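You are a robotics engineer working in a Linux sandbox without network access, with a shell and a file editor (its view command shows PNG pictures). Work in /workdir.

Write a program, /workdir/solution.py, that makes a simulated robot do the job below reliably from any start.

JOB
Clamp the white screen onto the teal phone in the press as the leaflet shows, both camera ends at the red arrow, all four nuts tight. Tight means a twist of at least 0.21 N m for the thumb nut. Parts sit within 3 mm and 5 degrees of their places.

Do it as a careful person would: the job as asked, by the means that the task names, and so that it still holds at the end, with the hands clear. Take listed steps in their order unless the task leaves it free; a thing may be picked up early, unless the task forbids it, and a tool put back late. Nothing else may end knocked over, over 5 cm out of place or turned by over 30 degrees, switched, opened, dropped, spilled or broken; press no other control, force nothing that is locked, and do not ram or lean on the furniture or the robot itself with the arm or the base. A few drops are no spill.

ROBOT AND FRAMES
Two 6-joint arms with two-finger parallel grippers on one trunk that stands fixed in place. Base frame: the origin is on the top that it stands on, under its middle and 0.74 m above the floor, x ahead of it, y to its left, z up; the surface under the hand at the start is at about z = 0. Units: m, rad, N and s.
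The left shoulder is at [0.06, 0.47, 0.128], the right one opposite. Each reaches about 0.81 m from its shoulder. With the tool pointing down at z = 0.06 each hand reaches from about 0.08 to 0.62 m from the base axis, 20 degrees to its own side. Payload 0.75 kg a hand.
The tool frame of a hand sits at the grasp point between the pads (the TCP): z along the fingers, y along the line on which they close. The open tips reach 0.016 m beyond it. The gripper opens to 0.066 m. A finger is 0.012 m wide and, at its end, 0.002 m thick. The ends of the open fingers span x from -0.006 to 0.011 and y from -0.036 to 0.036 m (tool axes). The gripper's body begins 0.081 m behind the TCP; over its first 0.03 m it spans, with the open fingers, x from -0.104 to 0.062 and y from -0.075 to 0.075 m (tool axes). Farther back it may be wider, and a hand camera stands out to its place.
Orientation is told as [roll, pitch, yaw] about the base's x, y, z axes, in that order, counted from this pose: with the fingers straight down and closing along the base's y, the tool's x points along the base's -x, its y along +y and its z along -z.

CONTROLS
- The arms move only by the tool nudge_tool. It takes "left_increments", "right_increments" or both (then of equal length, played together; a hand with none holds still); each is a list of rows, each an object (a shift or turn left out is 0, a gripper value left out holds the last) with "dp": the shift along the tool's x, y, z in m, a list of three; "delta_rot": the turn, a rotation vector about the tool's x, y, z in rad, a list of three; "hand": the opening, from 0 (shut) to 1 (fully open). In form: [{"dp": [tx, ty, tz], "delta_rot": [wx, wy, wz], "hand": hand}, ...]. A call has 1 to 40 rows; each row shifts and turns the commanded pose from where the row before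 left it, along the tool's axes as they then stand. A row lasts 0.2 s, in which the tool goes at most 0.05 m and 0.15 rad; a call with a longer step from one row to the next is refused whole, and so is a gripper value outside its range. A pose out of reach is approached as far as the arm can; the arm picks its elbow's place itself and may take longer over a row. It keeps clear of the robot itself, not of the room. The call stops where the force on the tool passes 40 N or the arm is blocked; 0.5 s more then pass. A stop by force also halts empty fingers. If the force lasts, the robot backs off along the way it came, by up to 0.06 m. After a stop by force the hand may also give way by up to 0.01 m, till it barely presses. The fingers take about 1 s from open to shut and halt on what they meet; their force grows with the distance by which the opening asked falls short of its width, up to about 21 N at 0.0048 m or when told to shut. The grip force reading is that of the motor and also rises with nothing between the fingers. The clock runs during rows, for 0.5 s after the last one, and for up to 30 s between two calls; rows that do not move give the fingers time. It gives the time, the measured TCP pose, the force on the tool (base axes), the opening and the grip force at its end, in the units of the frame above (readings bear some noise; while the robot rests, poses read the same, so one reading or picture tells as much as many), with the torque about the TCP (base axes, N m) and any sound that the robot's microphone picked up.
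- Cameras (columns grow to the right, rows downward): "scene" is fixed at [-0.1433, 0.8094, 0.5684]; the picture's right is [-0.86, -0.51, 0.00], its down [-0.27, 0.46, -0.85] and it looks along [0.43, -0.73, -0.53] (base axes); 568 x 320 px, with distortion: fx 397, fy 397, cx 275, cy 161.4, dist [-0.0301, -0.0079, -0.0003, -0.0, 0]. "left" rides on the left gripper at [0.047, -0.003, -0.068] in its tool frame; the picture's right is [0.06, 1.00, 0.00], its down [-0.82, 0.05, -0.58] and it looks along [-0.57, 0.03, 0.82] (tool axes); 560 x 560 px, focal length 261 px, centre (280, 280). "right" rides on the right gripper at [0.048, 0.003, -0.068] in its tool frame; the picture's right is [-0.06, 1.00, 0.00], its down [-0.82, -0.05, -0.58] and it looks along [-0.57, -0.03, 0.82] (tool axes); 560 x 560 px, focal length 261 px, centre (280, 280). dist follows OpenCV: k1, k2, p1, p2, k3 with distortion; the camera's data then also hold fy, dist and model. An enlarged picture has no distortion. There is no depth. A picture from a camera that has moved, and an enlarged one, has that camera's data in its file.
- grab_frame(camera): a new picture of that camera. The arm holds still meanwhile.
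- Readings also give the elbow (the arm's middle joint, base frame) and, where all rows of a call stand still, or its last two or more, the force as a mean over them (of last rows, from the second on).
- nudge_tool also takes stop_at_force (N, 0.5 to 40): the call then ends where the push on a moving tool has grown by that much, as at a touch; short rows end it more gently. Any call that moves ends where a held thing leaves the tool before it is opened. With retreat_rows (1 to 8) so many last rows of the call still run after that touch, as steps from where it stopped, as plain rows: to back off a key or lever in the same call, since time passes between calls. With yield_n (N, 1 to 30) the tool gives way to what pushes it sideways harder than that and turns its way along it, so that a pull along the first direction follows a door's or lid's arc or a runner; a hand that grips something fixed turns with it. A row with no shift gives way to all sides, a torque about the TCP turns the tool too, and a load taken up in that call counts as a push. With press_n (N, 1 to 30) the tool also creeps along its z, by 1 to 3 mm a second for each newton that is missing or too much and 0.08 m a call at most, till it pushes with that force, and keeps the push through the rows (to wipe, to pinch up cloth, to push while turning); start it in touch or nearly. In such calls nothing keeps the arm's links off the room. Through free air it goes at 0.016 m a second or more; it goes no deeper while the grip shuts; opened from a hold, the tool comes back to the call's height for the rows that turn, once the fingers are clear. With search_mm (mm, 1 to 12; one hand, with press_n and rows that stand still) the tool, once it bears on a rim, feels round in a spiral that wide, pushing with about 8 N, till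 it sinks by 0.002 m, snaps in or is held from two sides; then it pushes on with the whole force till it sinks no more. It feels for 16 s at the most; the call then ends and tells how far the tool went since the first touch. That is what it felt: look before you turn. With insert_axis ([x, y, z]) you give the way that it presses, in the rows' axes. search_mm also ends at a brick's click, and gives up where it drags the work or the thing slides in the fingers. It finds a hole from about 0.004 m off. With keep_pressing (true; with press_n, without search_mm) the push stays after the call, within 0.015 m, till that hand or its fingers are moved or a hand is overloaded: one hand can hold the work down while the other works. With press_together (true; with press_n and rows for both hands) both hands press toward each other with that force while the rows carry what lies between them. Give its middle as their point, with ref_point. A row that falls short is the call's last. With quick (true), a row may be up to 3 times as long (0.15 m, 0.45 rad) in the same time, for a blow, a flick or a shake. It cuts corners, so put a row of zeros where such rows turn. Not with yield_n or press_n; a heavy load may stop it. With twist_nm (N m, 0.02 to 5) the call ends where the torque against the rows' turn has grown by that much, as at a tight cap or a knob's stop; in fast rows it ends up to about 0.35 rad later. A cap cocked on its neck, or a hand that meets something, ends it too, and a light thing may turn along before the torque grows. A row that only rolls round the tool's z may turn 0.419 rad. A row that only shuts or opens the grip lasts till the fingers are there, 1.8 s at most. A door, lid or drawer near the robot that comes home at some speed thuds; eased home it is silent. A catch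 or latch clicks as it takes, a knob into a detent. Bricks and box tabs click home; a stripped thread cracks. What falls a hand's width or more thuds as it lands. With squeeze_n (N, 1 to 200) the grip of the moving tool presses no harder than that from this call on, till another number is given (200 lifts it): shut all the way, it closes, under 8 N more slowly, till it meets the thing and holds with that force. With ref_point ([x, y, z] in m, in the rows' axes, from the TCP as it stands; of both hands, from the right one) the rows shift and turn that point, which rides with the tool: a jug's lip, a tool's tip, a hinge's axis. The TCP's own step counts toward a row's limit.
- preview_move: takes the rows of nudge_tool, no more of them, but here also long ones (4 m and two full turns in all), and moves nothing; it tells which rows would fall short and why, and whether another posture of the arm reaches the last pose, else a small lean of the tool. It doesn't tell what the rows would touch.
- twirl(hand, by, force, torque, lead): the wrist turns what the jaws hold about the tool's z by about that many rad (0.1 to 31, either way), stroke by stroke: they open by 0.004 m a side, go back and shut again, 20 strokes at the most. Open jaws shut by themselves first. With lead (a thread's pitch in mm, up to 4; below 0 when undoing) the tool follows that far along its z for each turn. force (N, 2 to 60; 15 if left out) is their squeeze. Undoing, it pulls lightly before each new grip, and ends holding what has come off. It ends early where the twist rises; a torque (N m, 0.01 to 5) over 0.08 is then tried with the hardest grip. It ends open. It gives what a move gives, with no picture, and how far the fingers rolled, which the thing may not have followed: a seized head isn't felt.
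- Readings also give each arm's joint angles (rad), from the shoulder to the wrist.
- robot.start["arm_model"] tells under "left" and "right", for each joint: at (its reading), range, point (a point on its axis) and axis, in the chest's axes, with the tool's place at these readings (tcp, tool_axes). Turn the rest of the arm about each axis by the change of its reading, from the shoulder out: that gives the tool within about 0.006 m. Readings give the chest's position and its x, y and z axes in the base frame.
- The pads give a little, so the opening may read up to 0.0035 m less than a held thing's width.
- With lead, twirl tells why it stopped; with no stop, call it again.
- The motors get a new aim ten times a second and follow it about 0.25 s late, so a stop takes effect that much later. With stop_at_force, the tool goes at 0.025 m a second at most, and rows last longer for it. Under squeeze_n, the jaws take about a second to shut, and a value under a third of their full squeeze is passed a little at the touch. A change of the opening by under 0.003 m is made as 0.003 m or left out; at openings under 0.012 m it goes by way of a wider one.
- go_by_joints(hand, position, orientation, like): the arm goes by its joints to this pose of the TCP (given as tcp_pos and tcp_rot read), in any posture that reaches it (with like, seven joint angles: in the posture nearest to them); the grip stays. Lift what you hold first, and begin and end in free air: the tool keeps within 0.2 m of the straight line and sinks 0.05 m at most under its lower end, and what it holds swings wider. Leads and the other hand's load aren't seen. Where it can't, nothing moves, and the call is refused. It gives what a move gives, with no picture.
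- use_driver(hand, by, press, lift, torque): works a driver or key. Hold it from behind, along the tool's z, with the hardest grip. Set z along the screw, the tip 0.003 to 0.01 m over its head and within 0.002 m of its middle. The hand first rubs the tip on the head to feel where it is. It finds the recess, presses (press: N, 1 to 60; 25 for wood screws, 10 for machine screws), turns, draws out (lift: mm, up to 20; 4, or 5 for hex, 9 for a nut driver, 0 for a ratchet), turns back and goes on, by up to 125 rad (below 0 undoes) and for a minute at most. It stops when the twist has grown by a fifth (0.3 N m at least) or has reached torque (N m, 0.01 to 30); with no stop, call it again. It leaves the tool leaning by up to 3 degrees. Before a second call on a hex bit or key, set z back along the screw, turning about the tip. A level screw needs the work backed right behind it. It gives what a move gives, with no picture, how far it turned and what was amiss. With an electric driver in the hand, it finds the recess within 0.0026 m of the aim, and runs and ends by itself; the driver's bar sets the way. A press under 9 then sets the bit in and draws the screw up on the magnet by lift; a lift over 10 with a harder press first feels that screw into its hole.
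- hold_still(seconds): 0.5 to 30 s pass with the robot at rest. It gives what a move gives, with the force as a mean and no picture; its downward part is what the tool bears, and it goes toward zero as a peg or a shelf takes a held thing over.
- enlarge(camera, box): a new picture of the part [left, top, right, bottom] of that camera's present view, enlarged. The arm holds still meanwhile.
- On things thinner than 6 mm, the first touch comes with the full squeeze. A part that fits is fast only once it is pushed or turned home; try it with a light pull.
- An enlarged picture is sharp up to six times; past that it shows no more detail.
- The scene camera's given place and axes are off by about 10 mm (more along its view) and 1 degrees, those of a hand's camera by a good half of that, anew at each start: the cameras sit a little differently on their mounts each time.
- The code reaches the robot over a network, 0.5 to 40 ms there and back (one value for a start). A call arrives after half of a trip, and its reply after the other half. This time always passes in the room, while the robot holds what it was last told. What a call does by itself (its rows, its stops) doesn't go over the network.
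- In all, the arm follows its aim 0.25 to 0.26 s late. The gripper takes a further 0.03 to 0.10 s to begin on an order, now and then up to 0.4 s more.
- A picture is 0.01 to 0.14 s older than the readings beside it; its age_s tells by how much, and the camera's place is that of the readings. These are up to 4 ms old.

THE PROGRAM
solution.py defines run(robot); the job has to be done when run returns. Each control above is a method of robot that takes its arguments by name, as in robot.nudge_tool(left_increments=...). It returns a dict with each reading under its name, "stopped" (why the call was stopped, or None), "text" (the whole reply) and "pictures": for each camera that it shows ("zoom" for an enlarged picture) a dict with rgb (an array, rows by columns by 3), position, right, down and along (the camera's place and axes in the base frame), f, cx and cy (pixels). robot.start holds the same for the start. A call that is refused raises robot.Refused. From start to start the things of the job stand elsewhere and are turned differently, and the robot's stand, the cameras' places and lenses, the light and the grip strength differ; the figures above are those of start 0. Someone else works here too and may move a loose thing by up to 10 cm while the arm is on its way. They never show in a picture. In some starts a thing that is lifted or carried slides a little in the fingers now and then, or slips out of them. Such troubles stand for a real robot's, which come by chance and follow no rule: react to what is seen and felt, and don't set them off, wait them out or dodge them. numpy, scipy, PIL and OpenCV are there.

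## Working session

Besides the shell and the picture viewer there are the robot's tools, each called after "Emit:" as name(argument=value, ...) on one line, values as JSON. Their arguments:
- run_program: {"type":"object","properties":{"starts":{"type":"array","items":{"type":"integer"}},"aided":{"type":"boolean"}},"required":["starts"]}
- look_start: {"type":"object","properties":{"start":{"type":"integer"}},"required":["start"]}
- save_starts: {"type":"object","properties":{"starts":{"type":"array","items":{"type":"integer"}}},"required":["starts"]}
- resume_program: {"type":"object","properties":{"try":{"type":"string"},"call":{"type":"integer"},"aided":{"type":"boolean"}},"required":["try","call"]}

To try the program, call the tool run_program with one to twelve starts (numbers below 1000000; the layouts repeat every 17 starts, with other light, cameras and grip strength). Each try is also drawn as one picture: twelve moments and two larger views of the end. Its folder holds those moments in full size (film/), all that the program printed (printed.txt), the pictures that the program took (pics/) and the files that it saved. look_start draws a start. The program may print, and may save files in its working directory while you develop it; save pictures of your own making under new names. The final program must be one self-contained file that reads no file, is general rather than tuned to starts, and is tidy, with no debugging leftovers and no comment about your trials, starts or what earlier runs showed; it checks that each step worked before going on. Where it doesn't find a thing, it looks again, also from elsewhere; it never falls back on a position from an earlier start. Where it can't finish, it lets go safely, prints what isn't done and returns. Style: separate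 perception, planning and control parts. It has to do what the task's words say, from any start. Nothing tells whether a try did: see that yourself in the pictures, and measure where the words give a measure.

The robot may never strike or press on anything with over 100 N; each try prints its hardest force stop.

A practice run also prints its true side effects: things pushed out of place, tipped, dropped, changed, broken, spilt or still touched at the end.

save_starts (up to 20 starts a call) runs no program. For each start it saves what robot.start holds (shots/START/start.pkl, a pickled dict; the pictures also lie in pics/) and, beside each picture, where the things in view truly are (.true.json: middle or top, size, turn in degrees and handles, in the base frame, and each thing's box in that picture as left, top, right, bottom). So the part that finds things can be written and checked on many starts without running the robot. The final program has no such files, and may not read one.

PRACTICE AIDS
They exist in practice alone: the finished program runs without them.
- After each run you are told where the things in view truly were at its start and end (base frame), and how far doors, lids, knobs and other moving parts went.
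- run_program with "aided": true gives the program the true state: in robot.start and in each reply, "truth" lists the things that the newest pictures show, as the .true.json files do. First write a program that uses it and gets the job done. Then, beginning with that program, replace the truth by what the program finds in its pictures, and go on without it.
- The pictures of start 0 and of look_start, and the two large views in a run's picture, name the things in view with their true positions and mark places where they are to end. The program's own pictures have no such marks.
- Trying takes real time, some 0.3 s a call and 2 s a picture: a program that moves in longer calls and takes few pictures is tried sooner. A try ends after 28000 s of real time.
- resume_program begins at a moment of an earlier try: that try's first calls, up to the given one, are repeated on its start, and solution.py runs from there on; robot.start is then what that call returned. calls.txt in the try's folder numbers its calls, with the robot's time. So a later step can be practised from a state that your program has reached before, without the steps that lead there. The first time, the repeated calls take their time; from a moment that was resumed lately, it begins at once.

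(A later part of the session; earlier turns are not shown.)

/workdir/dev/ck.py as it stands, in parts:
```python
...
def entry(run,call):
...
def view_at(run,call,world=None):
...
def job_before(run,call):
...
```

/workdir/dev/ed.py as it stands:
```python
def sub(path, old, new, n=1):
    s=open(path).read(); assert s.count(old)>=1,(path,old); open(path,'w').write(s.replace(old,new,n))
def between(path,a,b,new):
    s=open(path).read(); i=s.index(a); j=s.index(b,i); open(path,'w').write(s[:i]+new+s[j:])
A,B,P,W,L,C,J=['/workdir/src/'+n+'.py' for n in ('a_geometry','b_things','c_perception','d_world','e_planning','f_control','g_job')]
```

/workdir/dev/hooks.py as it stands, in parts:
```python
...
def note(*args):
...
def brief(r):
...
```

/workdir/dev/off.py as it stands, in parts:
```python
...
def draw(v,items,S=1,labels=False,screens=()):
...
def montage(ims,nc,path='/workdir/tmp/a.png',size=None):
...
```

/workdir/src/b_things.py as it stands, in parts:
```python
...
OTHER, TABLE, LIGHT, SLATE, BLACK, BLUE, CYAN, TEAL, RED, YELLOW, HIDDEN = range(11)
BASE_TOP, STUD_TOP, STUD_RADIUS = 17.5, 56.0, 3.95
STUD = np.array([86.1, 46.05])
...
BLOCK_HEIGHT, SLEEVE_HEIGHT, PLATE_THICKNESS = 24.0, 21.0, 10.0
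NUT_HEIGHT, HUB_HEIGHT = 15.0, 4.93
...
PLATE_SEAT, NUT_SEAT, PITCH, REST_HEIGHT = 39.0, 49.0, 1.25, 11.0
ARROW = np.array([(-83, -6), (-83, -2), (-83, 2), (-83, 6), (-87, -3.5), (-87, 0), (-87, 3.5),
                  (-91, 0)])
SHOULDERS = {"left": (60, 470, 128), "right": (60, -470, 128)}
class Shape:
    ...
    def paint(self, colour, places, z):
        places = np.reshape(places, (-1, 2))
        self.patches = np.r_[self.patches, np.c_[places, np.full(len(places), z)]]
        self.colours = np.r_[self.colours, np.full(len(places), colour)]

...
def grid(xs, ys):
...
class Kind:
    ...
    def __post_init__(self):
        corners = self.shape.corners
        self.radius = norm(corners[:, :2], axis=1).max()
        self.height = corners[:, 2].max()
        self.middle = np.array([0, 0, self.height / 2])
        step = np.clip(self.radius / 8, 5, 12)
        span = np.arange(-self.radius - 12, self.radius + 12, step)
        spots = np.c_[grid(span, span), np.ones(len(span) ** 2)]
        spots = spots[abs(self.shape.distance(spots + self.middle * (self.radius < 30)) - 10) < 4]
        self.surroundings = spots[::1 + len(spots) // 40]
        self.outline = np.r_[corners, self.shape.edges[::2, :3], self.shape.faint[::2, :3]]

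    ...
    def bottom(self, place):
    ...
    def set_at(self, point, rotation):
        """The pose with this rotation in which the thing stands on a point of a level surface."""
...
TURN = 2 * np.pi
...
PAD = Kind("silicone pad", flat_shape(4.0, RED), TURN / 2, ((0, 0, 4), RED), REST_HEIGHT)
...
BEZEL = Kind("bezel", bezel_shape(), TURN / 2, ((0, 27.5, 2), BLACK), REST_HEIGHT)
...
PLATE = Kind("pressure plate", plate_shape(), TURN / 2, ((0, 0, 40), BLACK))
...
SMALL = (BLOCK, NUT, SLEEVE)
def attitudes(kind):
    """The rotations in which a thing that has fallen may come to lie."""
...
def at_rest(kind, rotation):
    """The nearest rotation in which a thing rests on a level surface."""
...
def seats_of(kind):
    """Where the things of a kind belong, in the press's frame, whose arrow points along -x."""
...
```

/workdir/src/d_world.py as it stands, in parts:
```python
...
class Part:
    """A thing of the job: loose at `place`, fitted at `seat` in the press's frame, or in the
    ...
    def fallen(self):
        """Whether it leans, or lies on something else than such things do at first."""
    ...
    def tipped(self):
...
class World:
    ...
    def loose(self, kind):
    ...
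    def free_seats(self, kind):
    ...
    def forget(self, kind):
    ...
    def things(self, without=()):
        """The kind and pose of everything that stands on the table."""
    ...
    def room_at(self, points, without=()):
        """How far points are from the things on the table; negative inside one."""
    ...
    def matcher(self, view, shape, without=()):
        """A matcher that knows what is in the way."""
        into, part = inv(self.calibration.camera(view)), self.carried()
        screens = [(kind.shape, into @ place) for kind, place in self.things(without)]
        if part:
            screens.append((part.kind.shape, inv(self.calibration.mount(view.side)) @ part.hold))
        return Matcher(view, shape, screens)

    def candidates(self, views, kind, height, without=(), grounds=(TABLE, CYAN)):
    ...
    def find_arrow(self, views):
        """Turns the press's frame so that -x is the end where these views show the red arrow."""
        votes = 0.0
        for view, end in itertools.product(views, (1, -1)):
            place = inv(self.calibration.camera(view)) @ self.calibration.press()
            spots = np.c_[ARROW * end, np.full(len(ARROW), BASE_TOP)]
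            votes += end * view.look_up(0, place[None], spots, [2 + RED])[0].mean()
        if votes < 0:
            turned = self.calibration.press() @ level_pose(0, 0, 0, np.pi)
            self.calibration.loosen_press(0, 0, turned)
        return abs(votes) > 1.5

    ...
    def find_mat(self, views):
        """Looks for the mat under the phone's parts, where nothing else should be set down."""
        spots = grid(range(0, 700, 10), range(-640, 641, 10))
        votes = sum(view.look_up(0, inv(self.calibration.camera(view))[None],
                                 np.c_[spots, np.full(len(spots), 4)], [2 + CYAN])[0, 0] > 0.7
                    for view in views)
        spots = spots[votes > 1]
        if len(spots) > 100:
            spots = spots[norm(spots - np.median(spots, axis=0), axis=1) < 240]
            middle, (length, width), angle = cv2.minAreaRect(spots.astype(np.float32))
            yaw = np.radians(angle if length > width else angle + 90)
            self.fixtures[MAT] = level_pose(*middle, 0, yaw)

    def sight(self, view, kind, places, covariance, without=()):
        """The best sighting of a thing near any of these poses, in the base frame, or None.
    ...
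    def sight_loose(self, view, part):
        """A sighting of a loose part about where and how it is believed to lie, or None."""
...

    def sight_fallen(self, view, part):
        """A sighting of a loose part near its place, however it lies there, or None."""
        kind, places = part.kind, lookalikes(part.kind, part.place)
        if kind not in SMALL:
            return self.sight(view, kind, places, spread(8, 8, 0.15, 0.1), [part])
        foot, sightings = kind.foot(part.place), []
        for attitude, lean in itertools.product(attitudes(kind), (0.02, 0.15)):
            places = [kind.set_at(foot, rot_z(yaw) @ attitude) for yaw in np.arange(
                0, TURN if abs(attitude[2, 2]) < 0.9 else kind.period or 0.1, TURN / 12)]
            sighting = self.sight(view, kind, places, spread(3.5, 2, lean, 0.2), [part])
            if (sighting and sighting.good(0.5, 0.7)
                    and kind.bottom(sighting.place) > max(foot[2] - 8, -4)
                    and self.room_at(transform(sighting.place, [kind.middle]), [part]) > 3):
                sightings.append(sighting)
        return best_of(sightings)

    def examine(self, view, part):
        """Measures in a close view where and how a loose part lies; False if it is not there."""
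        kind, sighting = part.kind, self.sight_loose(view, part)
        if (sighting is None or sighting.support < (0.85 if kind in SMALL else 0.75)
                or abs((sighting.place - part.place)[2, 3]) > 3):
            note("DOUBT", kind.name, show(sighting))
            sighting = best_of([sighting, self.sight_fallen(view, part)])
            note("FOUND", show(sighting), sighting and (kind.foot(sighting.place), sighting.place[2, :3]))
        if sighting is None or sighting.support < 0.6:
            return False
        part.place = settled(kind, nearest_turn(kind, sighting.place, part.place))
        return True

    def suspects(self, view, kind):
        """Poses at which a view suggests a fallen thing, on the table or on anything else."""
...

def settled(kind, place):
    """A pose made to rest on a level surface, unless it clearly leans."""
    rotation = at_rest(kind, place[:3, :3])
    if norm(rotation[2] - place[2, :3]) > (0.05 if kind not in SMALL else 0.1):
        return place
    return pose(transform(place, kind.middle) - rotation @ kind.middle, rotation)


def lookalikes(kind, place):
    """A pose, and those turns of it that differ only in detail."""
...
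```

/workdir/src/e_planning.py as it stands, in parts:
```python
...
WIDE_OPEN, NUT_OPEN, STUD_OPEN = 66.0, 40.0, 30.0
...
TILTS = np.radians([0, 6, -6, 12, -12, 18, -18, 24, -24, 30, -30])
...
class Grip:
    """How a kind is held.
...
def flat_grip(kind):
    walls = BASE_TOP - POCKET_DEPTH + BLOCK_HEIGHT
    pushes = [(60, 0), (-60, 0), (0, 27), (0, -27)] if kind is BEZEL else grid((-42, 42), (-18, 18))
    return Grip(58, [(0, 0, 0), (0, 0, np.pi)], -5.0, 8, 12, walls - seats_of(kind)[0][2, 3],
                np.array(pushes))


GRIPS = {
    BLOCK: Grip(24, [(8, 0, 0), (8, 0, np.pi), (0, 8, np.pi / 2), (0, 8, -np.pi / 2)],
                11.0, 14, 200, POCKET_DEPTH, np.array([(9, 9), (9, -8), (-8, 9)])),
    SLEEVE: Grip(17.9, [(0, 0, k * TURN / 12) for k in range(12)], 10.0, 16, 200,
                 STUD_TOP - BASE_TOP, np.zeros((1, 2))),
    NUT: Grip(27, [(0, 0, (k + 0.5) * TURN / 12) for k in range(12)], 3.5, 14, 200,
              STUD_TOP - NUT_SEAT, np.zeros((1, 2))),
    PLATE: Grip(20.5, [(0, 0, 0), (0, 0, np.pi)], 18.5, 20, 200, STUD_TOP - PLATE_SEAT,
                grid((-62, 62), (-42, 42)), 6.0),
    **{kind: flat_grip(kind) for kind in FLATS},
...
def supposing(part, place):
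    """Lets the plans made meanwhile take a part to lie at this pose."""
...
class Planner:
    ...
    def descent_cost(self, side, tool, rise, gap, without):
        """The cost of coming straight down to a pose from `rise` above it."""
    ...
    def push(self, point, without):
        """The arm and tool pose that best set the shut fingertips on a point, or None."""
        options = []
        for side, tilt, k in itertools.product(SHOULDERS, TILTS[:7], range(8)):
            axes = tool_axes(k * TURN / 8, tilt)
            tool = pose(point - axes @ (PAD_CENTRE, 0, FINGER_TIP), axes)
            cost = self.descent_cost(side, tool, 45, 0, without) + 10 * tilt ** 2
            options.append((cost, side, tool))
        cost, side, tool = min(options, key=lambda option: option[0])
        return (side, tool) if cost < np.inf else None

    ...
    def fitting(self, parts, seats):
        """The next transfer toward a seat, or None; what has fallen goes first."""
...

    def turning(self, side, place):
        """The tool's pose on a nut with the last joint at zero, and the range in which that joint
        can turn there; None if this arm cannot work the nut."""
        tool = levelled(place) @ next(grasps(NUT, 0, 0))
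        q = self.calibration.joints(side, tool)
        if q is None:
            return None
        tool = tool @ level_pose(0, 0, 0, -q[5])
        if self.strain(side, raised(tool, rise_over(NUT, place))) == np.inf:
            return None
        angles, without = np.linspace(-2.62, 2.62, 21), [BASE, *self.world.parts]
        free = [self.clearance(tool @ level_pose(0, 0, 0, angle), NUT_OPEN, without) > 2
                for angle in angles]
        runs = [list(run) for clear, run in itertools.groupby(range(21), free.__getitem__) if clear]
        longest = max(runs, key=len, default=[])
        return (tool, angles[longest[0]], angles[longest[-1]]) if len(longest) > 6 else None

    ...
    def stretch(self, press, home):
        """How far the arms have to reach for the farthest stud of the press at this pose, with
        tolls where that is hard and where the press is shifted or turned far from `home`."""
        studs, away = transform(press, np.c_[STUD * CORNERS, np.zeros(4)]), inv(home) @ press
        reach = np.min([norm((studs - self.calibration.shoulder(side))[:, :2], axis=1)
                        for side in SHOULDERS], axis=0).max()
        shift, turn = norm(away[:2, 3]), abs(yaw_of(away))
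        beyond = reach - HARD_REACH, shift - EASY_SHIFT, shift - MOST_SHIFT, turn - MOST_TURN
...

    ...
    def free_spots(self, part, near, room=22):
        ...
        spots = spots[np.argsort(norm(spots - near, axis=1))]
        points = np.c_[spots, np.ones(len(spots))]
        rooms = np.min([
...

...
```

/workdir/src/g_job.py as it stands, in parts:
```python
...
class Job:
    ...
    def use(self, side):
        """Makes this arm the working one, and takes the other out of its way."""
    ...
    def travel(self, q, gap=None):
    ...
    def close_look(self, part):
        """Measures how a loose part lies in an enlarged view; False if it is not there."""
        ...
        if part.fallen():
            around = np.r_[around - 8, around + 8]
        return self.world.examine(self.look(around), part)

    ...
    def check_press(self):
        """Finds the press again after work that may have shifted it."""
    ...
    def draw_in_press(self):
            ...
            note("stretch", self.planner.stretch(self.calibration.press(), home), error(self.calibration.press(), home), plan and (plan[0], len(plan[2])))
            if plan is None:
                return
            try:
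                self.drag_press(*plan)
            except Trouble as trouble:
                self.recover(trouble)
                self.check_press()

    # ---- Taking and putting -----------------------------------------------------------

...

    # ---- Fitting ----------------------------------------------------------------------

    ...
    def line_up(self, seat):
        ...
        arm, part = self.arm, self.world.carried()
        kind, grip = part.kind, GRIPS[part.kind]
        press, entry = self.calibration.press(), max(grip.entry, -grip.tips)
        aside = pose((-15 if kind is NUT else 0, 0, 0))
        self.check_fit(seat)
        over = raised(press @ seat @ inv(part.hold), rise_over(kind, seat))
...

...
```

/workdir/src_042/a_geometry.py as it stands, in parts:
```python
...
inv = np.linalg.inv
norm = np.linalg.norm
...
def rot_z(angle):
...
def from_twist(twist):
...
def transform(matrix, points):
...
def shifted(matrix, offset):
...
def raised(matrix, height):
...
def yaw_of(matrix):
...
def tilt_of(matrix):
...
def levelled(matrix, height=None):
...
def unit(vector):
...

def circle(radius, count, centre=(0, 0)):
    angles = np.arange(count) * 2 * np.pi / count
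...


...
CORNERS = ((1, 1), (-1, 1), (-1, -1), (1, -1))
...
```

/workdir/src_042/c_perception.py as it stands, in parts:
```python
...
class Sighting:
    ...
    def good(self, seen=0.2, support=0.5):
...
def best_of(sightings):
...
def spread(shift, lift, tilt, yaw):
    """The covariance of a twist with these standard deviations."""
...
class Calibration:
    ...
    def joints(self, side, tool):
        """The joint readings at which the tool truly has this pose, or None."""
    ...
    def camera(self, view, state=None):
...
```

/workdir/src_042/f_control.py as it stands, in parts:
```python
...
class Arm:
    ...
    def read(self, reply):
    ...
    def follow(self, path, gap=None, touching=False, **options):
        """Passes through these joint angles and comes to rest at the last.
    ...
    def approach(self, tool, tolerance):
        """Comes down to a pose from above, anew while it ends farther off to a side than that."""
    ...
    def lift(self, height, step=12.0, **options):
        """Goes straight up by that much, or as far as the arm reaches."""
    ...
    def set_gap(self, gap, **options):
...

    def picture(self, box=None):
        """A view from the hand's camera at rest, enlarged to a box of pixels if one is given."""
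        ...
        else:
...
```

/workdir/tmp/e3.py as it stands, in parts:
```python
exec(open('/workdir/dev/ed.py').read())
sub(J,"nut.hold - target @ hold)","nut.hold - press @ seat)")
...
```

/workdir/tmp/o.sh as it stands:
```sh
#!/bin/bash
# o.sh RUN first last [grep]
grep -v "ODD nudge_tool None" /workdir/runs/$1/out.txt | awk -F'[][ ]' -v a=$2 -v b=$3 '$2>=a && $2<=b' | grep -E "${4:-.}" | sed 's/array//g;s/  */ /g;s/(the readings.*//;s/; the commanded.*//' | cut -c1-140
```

```bash
cd /workdir; tmp/o.sh 044_start23 0 999 | cut -c1-170
```

```text
[71 121s] step [ 0.2 -0.04 0.27 -0.12 -0.32 0.15] [4.9, -2.1, 22.0]
[72 122s] step [-1.3 2.94 0.29 -0.01 -0.75 -0.03] [5.1, -5.7, 17.7]
[73 122s] step [-4. 6.02 0.32 -0.05 -0.86 -0.03] [3.2, -6.4, 15.9]
[74 123s] step [-7.59 9.88 0.45 0.15 -0.98 0.02] [4.9, -6.1, 17.8]
[78 128s] DRAG thumb nut hand [-7.82 10.12 0.17] part [-7.57 9.9 0.15 0. -0. -0.19]
[85 137s] step [ 8.35 -0.24 0.96 0.36 -0.49 -0.04] [-7.7, -8.4, 10.1]
[86 138s] step [10.17 -0.1 -3.18 0.28 -0.02 0.13] [-8.6, -6.1, 1.5]
[87 139s] step [15.27 0.22 -3.77 0.2 0.06 0.01] [-9.4, -6.4, -1.0]
[88 140s] step [20.27 -0.05 -3.68 0.2 0.06 0.02] [-8.7, -7.0, -0.2]
[92 145s] DOUBT corner block sup 0.53 col 1.00 seen 1.00
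[92 145s] FOUND sup 0.79 col 1.00 seen 1.00 (([ 281.11, -275.19, 0.17]), ([-1., 0., 0.]))
[92 145s] DRAG corner block hand [21.01 -0.38 -4.57] part [ 1.21 3.73 11.7 35.43 82.84 8.18]
[99 171s] step [ 0.01 1.33 0.39 0.37 -0.93 -0.01] [9.0, 1.0, 22.1]
[100 172s] step [-4.48 3.38 0.9 0.73 -1.29 0.1 ] [11.0, 5.1, 19.9]
[101 173s] step [-10.06 3.35 0.61 0.81 -1.21 0.22] [10.5, 7.3, 16.7]
[102 174s] step [-15.24 4.02 0.72 0.81 -1.2 0.22] [9.7, 7.0, 16.5]
[106 179s] DRAG sleeve hand [-15.57 2.87 0.43] part [-15.1 3.41 -0.02 0. -0. -0. ]
[110 189s] change [-0.11 1.24 0. ] [0. 0. 0.38]
[113 192s] change [-0.4 1.44 -0.72] [-0. 0. 0.14]
[115 195s] take silicone pad at [241.8 199.35 10.28] err [ 0.4 0.01 -0.03 -0.01 -0. 0.03]
[119 199s] hold [-1.13 0.04 -0.14 -0.69 0.09 0.2 ] gap 57.3 
[120 202s] ODD nudge_tool stopped in row 8 (left hand): the held thing left the tool
[120 202s] TROUBLE stopped in row 8 (left hand): the held thing left the tool
[125 210s] put down [241.47 199.31 11. ] [-0. -0. 1.] [-0.35 0.01 4.84 -0.31 -0.07 -0.03]
[131 219s] change [ 0.91 -0.93 0. ] [0. 0. 0.2]
[134 222s] change [ 1.44 -0.74 -2.07] [ 0. -0. 0.26]
[136 224s] take screen at [300.69 362.14 8.93] err [ 0.17 -0.23 -0.01 -0.14 -0. -0.07]
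[140 229s] hold [-0.21 -0.05 -0.17 0.03 -0.65 0.16] gap 57.3 
[143 236s] hold [ 0.05 0.08 0.34 0.46 -0.3 -0.03] gap 57.3 
[145 240s] put down [118.77 178. 0. ] [0. 0. 1.] [-1.19 -1.99 4.83 -0.12 0.21 -0.38]
[155 258s] step [-0.26 -0.54 2.31 -0.32 -0.42 -0.32] [5.3, 2.8, 31.0]
[156 259s] step [-1.03 -0.58 2.41 -0.61 -1.07 -0.2 ] [10.4, 2.2, 27.5]
[157 260s] step [-10.38 -3.73 2.11 -1.15 -0.37 0.06] [7.0, -1.1, 22.5]
[158 261s] step [-11.62 -3.66 2.03 -1.03 -0.84 0.07] [12.0, -3.3, 20.5]
[162 265s] DRAG screen hand [-11.73 -3.24 -0.37] part [-11.39 -3.01 -0.11 0. -0.31 -0.09]
[165 270s] change [-0.77 -2.29 0. ] [0. 0. 0.3]
[168 273s] change [-0.91 -2.17 -0.97] [0. 0. 0.17]
[170 276s] take cushion at [415.13 231.8 10.03] err [ 0.23 0.01 -1.35 0.1 0.42 -0.29]
[174 280s] hold [-3.44 0.12 0.76 0.94 0.18 0.06] gap 56.3 SLID
[177 287s] hold [ 0.93 0.09 -0.15 0.02 -0.57 0.04] gap 56.3 
[179 291s] put down [142.33 58.46 -0. ] [0. 0. 1.] [ 2.28 -1.45 5.59 -0.73 -0.38 -0.09]
[189 306s] step [ 1.02 -6.8 -0.25 -0.44 -0.29 -0.14] [-2.4, 15.8, 8.7]
[190 306s] step [ 1.01 -9.9 -0.25 -0.55 -0.36 -0.26] [-2.6, 17.1, 6.9]
[191 307s] step [ 1.12 -15.5 -0.24 -0.27 -0.2 0.04] [-2.0, 16.6, 6.4]
[192 308s] step [ 1.51 -20.69 -0.23 -0.28 -0.09 0.28] [-1.7, 17.6, 6.5]
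[196 312s] DRAG cushion hand [ 1.56 -19.98 0.1 ] part [ 1.79 -20.4 -0.07 -0. 0. -0.38]
[196 312s] end; real 158 s, cpu 26 s
```

```bash
cd /workdir; python - <<'E'
exec(open('/workdir/dev/ck.py').read())
for c in range(116,128):
    n,kw,r=entry('044_start23',c)
    rows=kw.get('left_increments',[])
    print(c,n,len(rows),[x.get('hand') for x in rows if 'hand' in x],{k:v for k,v in kw.items() if 'incre' not in k},r.get('time'),r.get('left_finger_gap'),r.get('left_gripper_force'),r.get('left_tcp_pos'),r['stopped'],brief(r)[:2],[ (t['centre']) for t in r.get('truth') or [] if 'pad' in t['name']])
E
python tmp/v.py 044_start23 2 560 119 124 124 124
```

```text
116 nudge_tool 2 [0.0] {'squeeze_n': 12} 196.2 0.0573 9.4 [0.2437, 0.1936, 0.0216] None ['right_mean force: [3.73, 0.16, -2.18]'] [[0.245, 0.199, 0.013]]
117 nudge_tool 8 [] {} 198.3 0.0573 9.5 [0.2439, 0.1936, 0.0806] None [] [[0.246, 0.2, 0.072]]
118 nudge_tool 1 [] {} 199.1 0.0573 10.1 [0.2442, 0.1932, 0.0811] None ['right_mean force: [3.81, 0.0, -1.89]'] [[0.246, 0.199, 0.073]]
119 enlarge 0 [] {'camera': 'left', 'box': [85, 0, 513, 428]} None None None None None ['1.31 times; it has an f, cx and cy of its own'] [[0.246, 0.199, 0.073]]
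120 nudge_tool 9 [] {} 201.9 0.0399 0.0 [0.1258, 0.1744, 0.0826] stopped in row 8 (left hand): the held thing left the tool; the commanded pose is now the measured one ['stopped in row 8 (left hand): the held thing left the tool; the commanded pose is now the measured one'] [[0.163, 0.182, 0.004]]
121 nudge_tool 2 [0.0] {} 202.8 0.0254 0.1 [0.1256, 0.1743, 0.0826] None ['right_mean force: [0.55, -0.96, 1.29]'] [[0.163, 0.182, 0.004]]
122 nudge_tool 5 [] {} 204.3 0.0 14.2 [0.1261, 0.175, 0.0974] None [] [[0.163, 0.182, 0.004]]
123 nudge_tool 9 [] {} 206.7 0.0 13.6 [0.2426, 0.1928, 0.084] None [] [[0.163, 0.182, 0.004]]
124 nudge_tool 7 [] {} 208.6 0.0 13.6 [0.2431, 0.1943, 0.034] None [] [[0.163, 0.182, 0.004]]
125 nudge_tool 5 [] {} 210.1 0.0 14.1 [0.2429, 0.1944, 0.0275] None [] [[0.163, 0.182, 0.004]]
126 nudge_tool 2 [] {} 211.0 0.0 13.1 [0.243, 0.1944, 0.0277] None [] [[0.163, 0.182, 0.004]]
127 nudge_tool 2 [0.9848484848484849] {} 212.8 0.0651 0.0 [0.243, 0.1939, 0.0282] None ['right_mean force: [0.2, -0.56, 0.54]'] [[0.163, 0.181, 0.004]]
```

```bash
cd /workdir; python - <<'E'
exec(open('dev/ed.py').read())
# fingers at rest
sub(C,'''    def picture(self, box=None):''','''    def shut(self):
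        """Shuts the fingers and waits until they stand still."""
        before = np.inf
        while self.gap < before - 0.5:
            before = self.gap
            self.set_gap(0)

    def picture(self, box=None):''')
sub(J,'''        if part:
            with suppress(Trouble):
                arm.set_gap(0)
''','''        if part:
            with suppress(Trouble):
                arm.shut()
''')
# pushes in three dimensions
sub(L,'''    pushes = [(60, 0), (-60, 0), (0, 27), (0, -27)] if kind is BEZEL else grid((-42, 42), (-18, 18))
    return Grip(58, [(0, 0, 0), (0, 0, np.pi)], -5.0, 8, 12, walls - seats_of(kind)[0][2, 3],
                np.array(pushes))
''','''    pushes = [(60, 0), (-60, 0), (0, 27), (0, -27)] if kind is BEZEL else grid((-42, 42), (-18, 18))
    return Grip(58, [(0, 0, 0), (0, 0, np.pi)], -5.0, 8, 12, walls - seats_of(kind)[0][2, 3],
                at_height(pushes, kind.height))
''')
sub(L,'''POCKET_DEPTH, np.array([(9, 9), (9, -8), (-8, 9)])),''','''POCKET_DEPTH, at_height([(9, 9), (9, -8), (-8, 9)], BLOCK_HEIGHT)),''')
sub(L,'''STUD_TOP - BASE_TOP, np.zeros((1, 2))),''','''STUD_TOP - BASE_TOP, at_height([(0, 0)], SLEEVE_HEIGHT)),''')
sub(L,'''STUD_TOP - NUT_SEAT, np.zeros((1, 2))),''','''STUD_TOP - NUT_SEAT, at_height([(0, 0)], NUT_HEIGHT)),''')
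sub(L,'''grid((-62, 62), (-42, 42)), 6.0),''','''at_height(grid((-62, 62), (-42, 42)), PLATE_THICKNESS), 6.0),''')
sub(J,'''        kind, grip = part.kind, GRIPS[part.kind]
        top = PLATE_THICKNESS if kind is PLATE else kind.height
        spots = np.c_[grip.pushes, np.full(len(grip.pushes), top)]
''','''        kind, grip, spots = part.kind, GRIPS[part.kind], GRIPS[part.kind].pushes
''')
sub(A,'''def circle(radius''','''def at_height(spots, height):
    return np.c_[spots, np.full(len(spots), height)]


def circle(radius''')
sub(B,'''np.c_[places, np.full(len(places), z)]]''','''at_height(places, z)]''')
sub(B,'''spots = np.c_[grid(span, span), np.ones(len(span) ** 2)]''','''spots = at_height(grid(span, span), 1.0)''')
sub(W,'''spots = np.c_[ARROW * end, np.full(len(ARROW), BASE_TOP)]''','''spots = at_height(ARROW * end, BASE_TOP)''')
sub(W,'''np.c_[spots, np.full(len(spots), 4)], [2 + CYAN])''','''at_height(spots, 4), [2 + CYAN])''')
sub(L,'''np.c_[STUD * CORNERS, np.zeros(4)])''','''at_height(STUD * CORNERS, 0))''')
sub(L,'''points = np.c_[spots, np.ones(len(spots))]''','''points = at_height(spots, 1)''')
sub(L,'''itertools.product(SHOULDERS, TILTS[:7], range(8)):''','''itertools.product(SHOULDERS, TILTS, range(8)):''')
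# the slide
sub(L,'''    def turning(self, side, place):''','''    def slide(self, part, seats):
        """How the shut fingertips, pressed on a part that no arm can take, slide it to where one
        can. Returns the arm, the tool's pose and the way to go, or None."""
        kind, foot = part.kind, part.kind.foot(part.place)
        outline = transform(part.place, kind.outline)
        spots = (at_height([foot[:2]], outline[:, 2].max()) if part.tipped()
                 else transform(part.place, GRIPS[kind].pushes))

        def rooms(way):
            return self.world.room_at(outline + way, [part])

        def awkwardness(way):
            reach = min(norm((foot + way - shoulder)[:2]) for shoulder in SHOULDERS.values())
            return 0.3 * max(reach - 500, 0) - rooms(way).clip(max=40).mean()

        needed = min(rooms(0).min(), 2) - 1.5
        for length in (20, 35, 50, 70):
            ways = [way for way in at_height(circle(length, 16), 0)
                    if all(rooms(share * way).min() > needed
                           for share in np.arange(1, 0, -5 / length))]
            for way in sorted(ways, key=awkwardness)[:3]:
                with supposing(part, kind.set_at(foot + way, at_rest(kind, part.place[:3, :3]))):
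                    plan = self.fitting([part], seats)
                low_and_ahead = spots[np.argmax(spots @ (unit(way) - (0, 0, 4)))]
                choice = plan and plan.cost < 6 and self.push(low_and_ahead, [part])
                if choice and self.descent_cost(choice[0], shifted(choice[1], way), 45, 0,
                                                [part]) < np.inf:
                    return *choice, way
        return None

    def turning(self, side, place):''')
sub(J,'''    # ---- Fitting ------''','''    def dislodge(self, part, side, tool, way):
        """Presses the shut fingertips on a part and slides it along a way."""
        arm, before = self.use(side), part.place
        self.travel(arm.joints(raised(tool, 45)), WIDE_OPEN)
        if not self.close_look(part):
            return
        tool = shifted(tool, part.kind.foot(part.place) - part.kind.foot(before))
        arm.set_gap(0)
        arm.approach(raised(tool, 5), 1.5)
        with suppress(Stopped):
            for share in np.linspace(0, 1, int(norm(way) / 6) + 2):
                arm.follow([arm.joints(shifted(raised(tool, -4), share * way))], touching=True)
                lag = (tool - arm.tool())[:3, 3] + share * way
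                note("slide", share * way, lag)
                if norm(lag[:2]) > 14:
                    break
        part.place = shifted(part.place, (arm.tool() - tool)[:3, 3] * (1, 1, 0))
        arm.lift(45)
        self.check_press()

    # ---- Fitting ------''')
sub(J,'''        if plan is None:
            self.world.forget(kind)
''','''        if plan is None:
            for part in self.world.loose(kind):
                slide = self.planner.slide(part, seats)
                note("SLIDE", slide and (slide[0], slide[1][:3, 3], slide[2]))
                if slide:
                    self.dislodge(part, *slide)
                    break
            self.world.forget(kind)
''')
# fallen flats
between(W,'    def sight_fallen(self, view, part):','    def examine(self, view, part):','''    def sight_fallen(self, view, part):
        """A sighting of a loose part near its place, however it lies there, or None."""
        kind, sightings = part.kind, []
        for places, covariance in ways_to_lie(kind, part.place):
            sighting = self.sight(view, kind, places, covariance, [part])
            if sighting and sighting.good(0.5, 0.7) and self.is_plausible(part, sighting):
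                sightings.append(sighting)
        return best_of(sightings)

    def is_plausible(self, part, sighting):
        """Whether a sighting has the part's colours, and is neither sunk nor inside other things."""
        kind, place = part.kind, sighting.place
        if kind in SMALL:
            return (kind.bottom(place) > max(kind.bottom(part.place) - 8, -4)
                    and self.room_at(transform(place, [kind.middle]), [part]) > 3)
        return (sighting.colour > 0.8 and kind.bottom(place) > -5
                and self.room_at(transform(place, kind.outline), [part]).min() > -4)

''')
sub(W,'''def settled(kind, place):''','''def ways_to_lie(kind, place):
    """Yields poses that a fallen thing may have about a place, in sets with their covariance."""
    if kind in SMALL:
        for attitude, lean in itertools.product(attitudes(kind), (0.02, 0.15)):
            span = TURN if abs(attitude[2, 2]) < 0.9 else kind.period or 0.1
            yield ([kind.set_at(kind.foot(place), rot_z(yaw) @ attitude)
                    for yaw in np.arange(0, span, TURN / 12)], spread(3.5, 2, lean, 0.2))
    else:
        leans = (0.35, 0), (-0.35, 0), (0.7, 0), (-0.7, 0), (0, 0.3), (0, -0.3)
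        for start in (place, *(levelled(place) @ from_twist((0, 0, 0, *lean, 0)) for lean in leans)):
            yield lookalikes(kind, start), spread(8, 8, 0.15, 0.1)


def settled(kind, place):''')
E
sed -n '/def examine/,/def suspects/p' src/d_world.py; ./build.sh; tmp/o.sh 042_start35 325 370 | head -40;  tmp/o.sh 042_start40 218 275 | head -40
```

```text
    def examine(self, view, part):
        """Measures in a close view where and how a loose part lies; False if it is not there."""
        kind, sighting = part.kind, self.sight_loose(view, part)
        if (sighting is None or sighting.support < (0.85 if kind in SMALL else 0.75)
                or abs((sighting.place - part.place)[2, 3]) > 3):
            note("DOUBT", kind.name, show(sighting))
            sighting = best_of([sighting, self.sight_fallen(view, part)])
            note("FOUND", show(sighting), sighting and (kind.foot(sighting.place), sighting.place[2, :3]))
        if sighting is None or sighting.support < 0.6:
            return False
        part.place = settled(kind, nearest_turn(kind, sighting.place, part.place))
        return True

    def suspects(self, view, kind):
built
[328 627s] INJECTED silicone pad 0.58 [281.42 64.42 88.85] in press frame [109.23 -22.11 88.85]
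[328 627s] TROUBLE injected drop
[335 634s] search silicone pad [281.55 67.08]
[335 634s] suspect silicone pad [297.35 66.08 0. ]
[337 637s] DOUBT silicone pad sup 0.49 col 0.90 seen 0.54
[337 637s] FOUND sup 0.68 col 1.00 seen 0.82 (([290.11, 61.9 , -12.57]), ([-0.32, -0. , 0.95]))
[337 637s] TROUBLE no arm can bring a silicone pad to its seat
[343 644s] check press [ 0.23 -0.43 0. 0. 0. -0.03] [(([295., -46., 28.]), 107.0, 0, [0.0, 0.056])]
[346 648s] search silicone pad [290.14 61.27]
[346 648s] suspect silicone pad [297.35 66.08 0. ]
[348 650s] DOUBT silicone pad sup 0.47 col 0.85 seen 0.50
[348 650s] FOUND sup 0.65 col 1.00 seen 0.75 (([289.34, 64.12, -22.7 ]), ([-0.32, -0.2 , 0.92]))
[348 650s] TROUBLE no arm can bring a silicone pad to its seat
[354 656s] search silicone pad [289.81 63.51]
[354 656s] suspect silicone pad [297.35 66.08 0. ]
[356 659s] DOUBT silicone pad sup 0.42 col 0.90 seen 0.50
[356 659s] FOUND sup 0.64 col 1.00 seen 0.75 (([289.05, 63.84, -22.36]), ([-0.32, -0.21, 0.92]))
[356 659s] TROUBLE no arm can bring a silicone pad to its seat
[362 666s] check press [-0.02 0.18 0. 0. 0. -0.07] [(([295., -46., 28.]), 107.0, 0, [0.0, 0.056])]
[366 677s] search silicone pad [275.11 -2.46]
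[366 677s] NEW silicone pad [290.17 70.26 11. ]
[368 679s] DOUBT silicone pad sup 0.44 col 0.85 seen 0.51
[368 679s] FOUND sup 0.52 col 0.94 seen 0.94 (([288.09, 75.08, -6.13]), ([-0.25, -0.41, 0.88]))
[368 679s] suspect silicone pad [297.35 88.1 0. ]
[370 680s] DOUBT silicone pad None
[370 680s] FOUND sup 0.56 col 0.91 seen 0.96 (([288.61, 83.44, -1.26]), ([-0.3 , -0.07, 0.95]))
[370 680s] suspect silicone pad [293.68 73.42 14. ]
[220 360s] INJECTED silicone pad 0.61 [333.66 42.07 85.1 ] in press frame [-70.79 -28.97 85.1 ]
[220 360s] TROUBLE injected drop
[227 367s] search silicone pad [333.42 46.28]
[227 367s] suspect silicone pad [356.09 77.09 0. ]
[229 370s] DOUBT silicone pad None
[229 370s] FOUND sup 0.87 col 1.00 seen 0.34 (([352.99, 49.26, -24.78]), ([-0.1 , 0.32, 0.94]))
[229 370s] TROUBLE no arm can bring a silicone pad to its seat
[235 377s] check press [ 0.48 -0.37 0. 0. 0. -0.07] [(([365., -30., 28.]), -90.0, 0, [0.0, 0.056])]
[238 380s] search silicone pad [352.41 48.92]
[238 380s] suspect silicone pad [341.4 77.09 0. ]
[240 383s] DOUBT silicone pad None
[240 383s] FOUND sup 0.94 col 1.00 seen 0.39 (([350.67, 47.98, -19.25]), ([-0.09, 0.42, 0.9 ]))
[240 383s] TROUBLE no arm can bring a silicone pad to its seat
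[246 389s] search silicone pad [349.89 47.6 ]
[246 389s] suspect silicone pad [345.07 77.09 0. ]
[248 391s] DOUBT silicone pad None
[248 391s] FOUND sup 0.83 col 1.00 seen 0.34 (([348.79, 50.08, -26.9 ]), ([-0.2 , 0.15, 0.97]))
[248 391s] TROUBLE no arm can bring a silicone pad to its seat
[254 398s] check press [-0.21 0.28 0. 0. 0. 0.02] [(([365., -30., 28.]), -90.0, 0, [0.0, 0.056])]
[258 409s] search silicone pad [350.33 -6.39]
[258 409s] suspect silicone pad [337.73 88.1 0. ]
[260 411s] DOUBT silicone pad None
[260 411s] FOUND None None
[260 411s] suspect silicone pad [337.73 77.09 14. ]
[262 412s] DOUBT silicone pad None
[262 412s] FOUND sup 0.69 col 1.00 seen 0.41 (([352.67, 49.09, -3.2 ]), ([-0.08, 0.5 , 0.86]))
[262 412s] TROUBLE no arm can bring a silicone pad to its seat
[269 426s] search silicone pad [351.73 48.72]
[269 426s] suspect silicone pad [348.75 77.09 0. ]
[271 429s] DOUBT silicone pad None
[271 429s] FOUND sup 0.71 col 0.92 seen 0.40 (([346.84, 49.88, -20.96]), ([-0.21, 0.2 , 0.96]))
[271 429s] TROUBLE no arm can bring a silicone pad to its seat
```

```bash
cd /workdir; python - <<'E'
exec(open('dev/ed.py').read())
sub(W,'''        kind, sighting = part.kind, self.sight_loose(view, part)
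        if (sighting is None or sighting.support <''','''        kind, sighting = part.kind, self.sight_loose(view, part)
        if sighting and Part(kind, sighting.place).fallen() and not self.plausible(part, sighting):
            sighting = None
        if (sighting is None or sighting.support <''')
sub(W,'self.is_plausible(part','self.plausible(part')
sub(W,'def is_plausible(','def plausible(')
sub(J,'''            around = np.r_[around - 8, around + 8]
''','''            margin = max(9, part.kind.radius / 3)
            around = np.vstack([around + margin * way for way in (*np.eye(3), *-np.eye(3))])
''')
E
cat > tmp/f4.py <<'E'
exec(open('/workdir/dev/ck.py').read())
def go(run,calls,kind,name,drop):
    job=job_before(run,drop);w=job.world
    w.parts=[p for p in w.parts if not(p.kind is kind and p.seat is None)]
    ims=[]
    for call in calls:
        v=view_at(run,call,w)
        T=[t for t in entry(run,call)[2].get('truth') or [] if name in t['name']]
        print(run,call,[(t['centre'],t['yaw'],t['tilt']) for t in T])
        for place in w.suspects(v,kind):
            p=Part(kind,place);t=time.time()
            ok=w.examine(v,p)
            print('  ',place[:3,3],ok,transform(p.place,kind.middle),'tilt %.0f yaw %.0f'%(np.degrees(tilt_of(p.place)),np.degrees(yaw_of(p.place))),'%.1fs'%(time.time()-t))
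            if ok:
                w.parts.append(p);t=time.time();seats=w.free_seats(kind)
                plan=job.planner.fitting([p],seats);print('   plan',plan and (plan.cost,plan.side),'%.1fs'%(time.time()-t))
                if plan is None:
                    s=job.planner.slide(p,seats);print('   slide',s and (s[0],s[1][:3,3],s[2]),'%.1fs'%(time.time()-t))
                w.parts.remove(p)
                ims.append(draw(v,[(kind.shape,inv(job.calibration.camera(v))@p.place)]))
                break
    return ims
if __name__=='__main__':
    ims=go('042_start35',(335,366),PAD,'pad',328)+go('042_start40',(227,258),PAD,'pad',220)+go('042_start37',(354,398,463),BEZEL,'bezel',347)
    montage(ims,3)
E
python tmp/f4.py 2>&1 | grep -v "^\[0"
```

```text
042_start35 335 [([0.288, 0.063, 0.035], -87.0, 42)]
   [297.35  66.08   0.  ] True [284.64  62.96  35.41] tilt 43 yaw 93 0.8s
   plan None 1.9s
   slide ('left', array([269.46,  97.44,  29.04]), array([18.48,  7.65,  0.  ])) 8.8s
042_start35 366 [([0.288, 0.063, 0.035], -87.0, 42)]
   [297.35  88.1    0.  ] False [297.35  88.1    2.  ] tilt 0 yaw 101 0.8s
   [293.68  73.42  14.  ] True [285.19  62.1   36.73] tilt 42 yaw 93 0.8s
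   plan None 1.8s
   slide ('left', array([269.63,  96.76,  30.94]), array([18.48,  7.65,  0.  ])) 8.8s
042_start40 227 [([0.351, 0.044, 0.038], -76.0, 40)]
   [356.09  77.09   0.  ] False [356.09  77.09   2.  ] tilt 0 yaw 106 0.8s
   [352.42  77.09  14.  ] True [349.05  45.09  37.04] tilt 40 yaw 105 0.8s
   plan None 1.0s
   slide ('left', array([354.69,  87.67,  42.13]), array([-24.75,  24.75,   0.  ])) 18.5s
042_start40 258 [([0.351, 0.044, 0.038], -76.0, 40)]
   [337.73  88.1    0.  ] False [337.73  88.1    2.  ] tilt 0 yaw 106 0.6s
   [337.73  77.09  14.  ] True [347.74  44.5   44.26] tilt 41 yaw 105 0.6s
   plan None 1.0s
   slide ('left', array([352.77,  87.23,  49.74]), array([-18.48,   7.65,   0.  ])) 7.7s
042_start37 354 [([0.338, 0.029, 0.013], -55.0, 18)]
   [313.9   61.31   0.  ] True [334.79  25.01  11.17] tilt 18 yaw 124 1.0s
   plan None 1.1s
   slide ('left', array([358.13,  37.66,  19.88]), array([13.39, 32.34,  0.  ])) 5.9s
042_start37 398 [([0.338, 0.029, 0.013], -55.0, 18)]
   [ 338.78 -214.1     0.  ] False [ 338.78 -214.1     1.  ] tilt 0 yaw 77 0.8s
   [253.21 -96.86  14.  ] False [253.21 -96.86  15.  ] tilt 0 yaw 57 1.0s
   [294.71 -58.99  28.  ] True [293.78 -58.8   28.41] tilt 5 yaw 132 0.8s
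   plan None 2.0s
   slide ('right', array([275.47, -75.17,  47.5 ]), array([-49.5, -49.5,   0. ])) 20.5s
042_start37 463 [([0.338, 0.029, 0.013], -55.0, 18)]
   [337.26  33.76   0.  ] False [337.26  33.76   1.  ] tilt 0 yaw 67 1.0s
   [256.42 -90.2   14.  ] False [256.42 -90.2   15.  ] tilt 0 yaw 72 0.9s
   [294.71 -58.99  28.  ] False [294.71 -58.99  29.  ] tilt 0 yaw 134 0.8s
   [305.85 -81.27  42.  ] False [305.85 -81.27  43.  ] tilt 0 yaw 134 1.0s
   [265.   -92.41  56.  ] False [265.   -92.41  57.  ] tilt 0 yaw 134 1.1s
```

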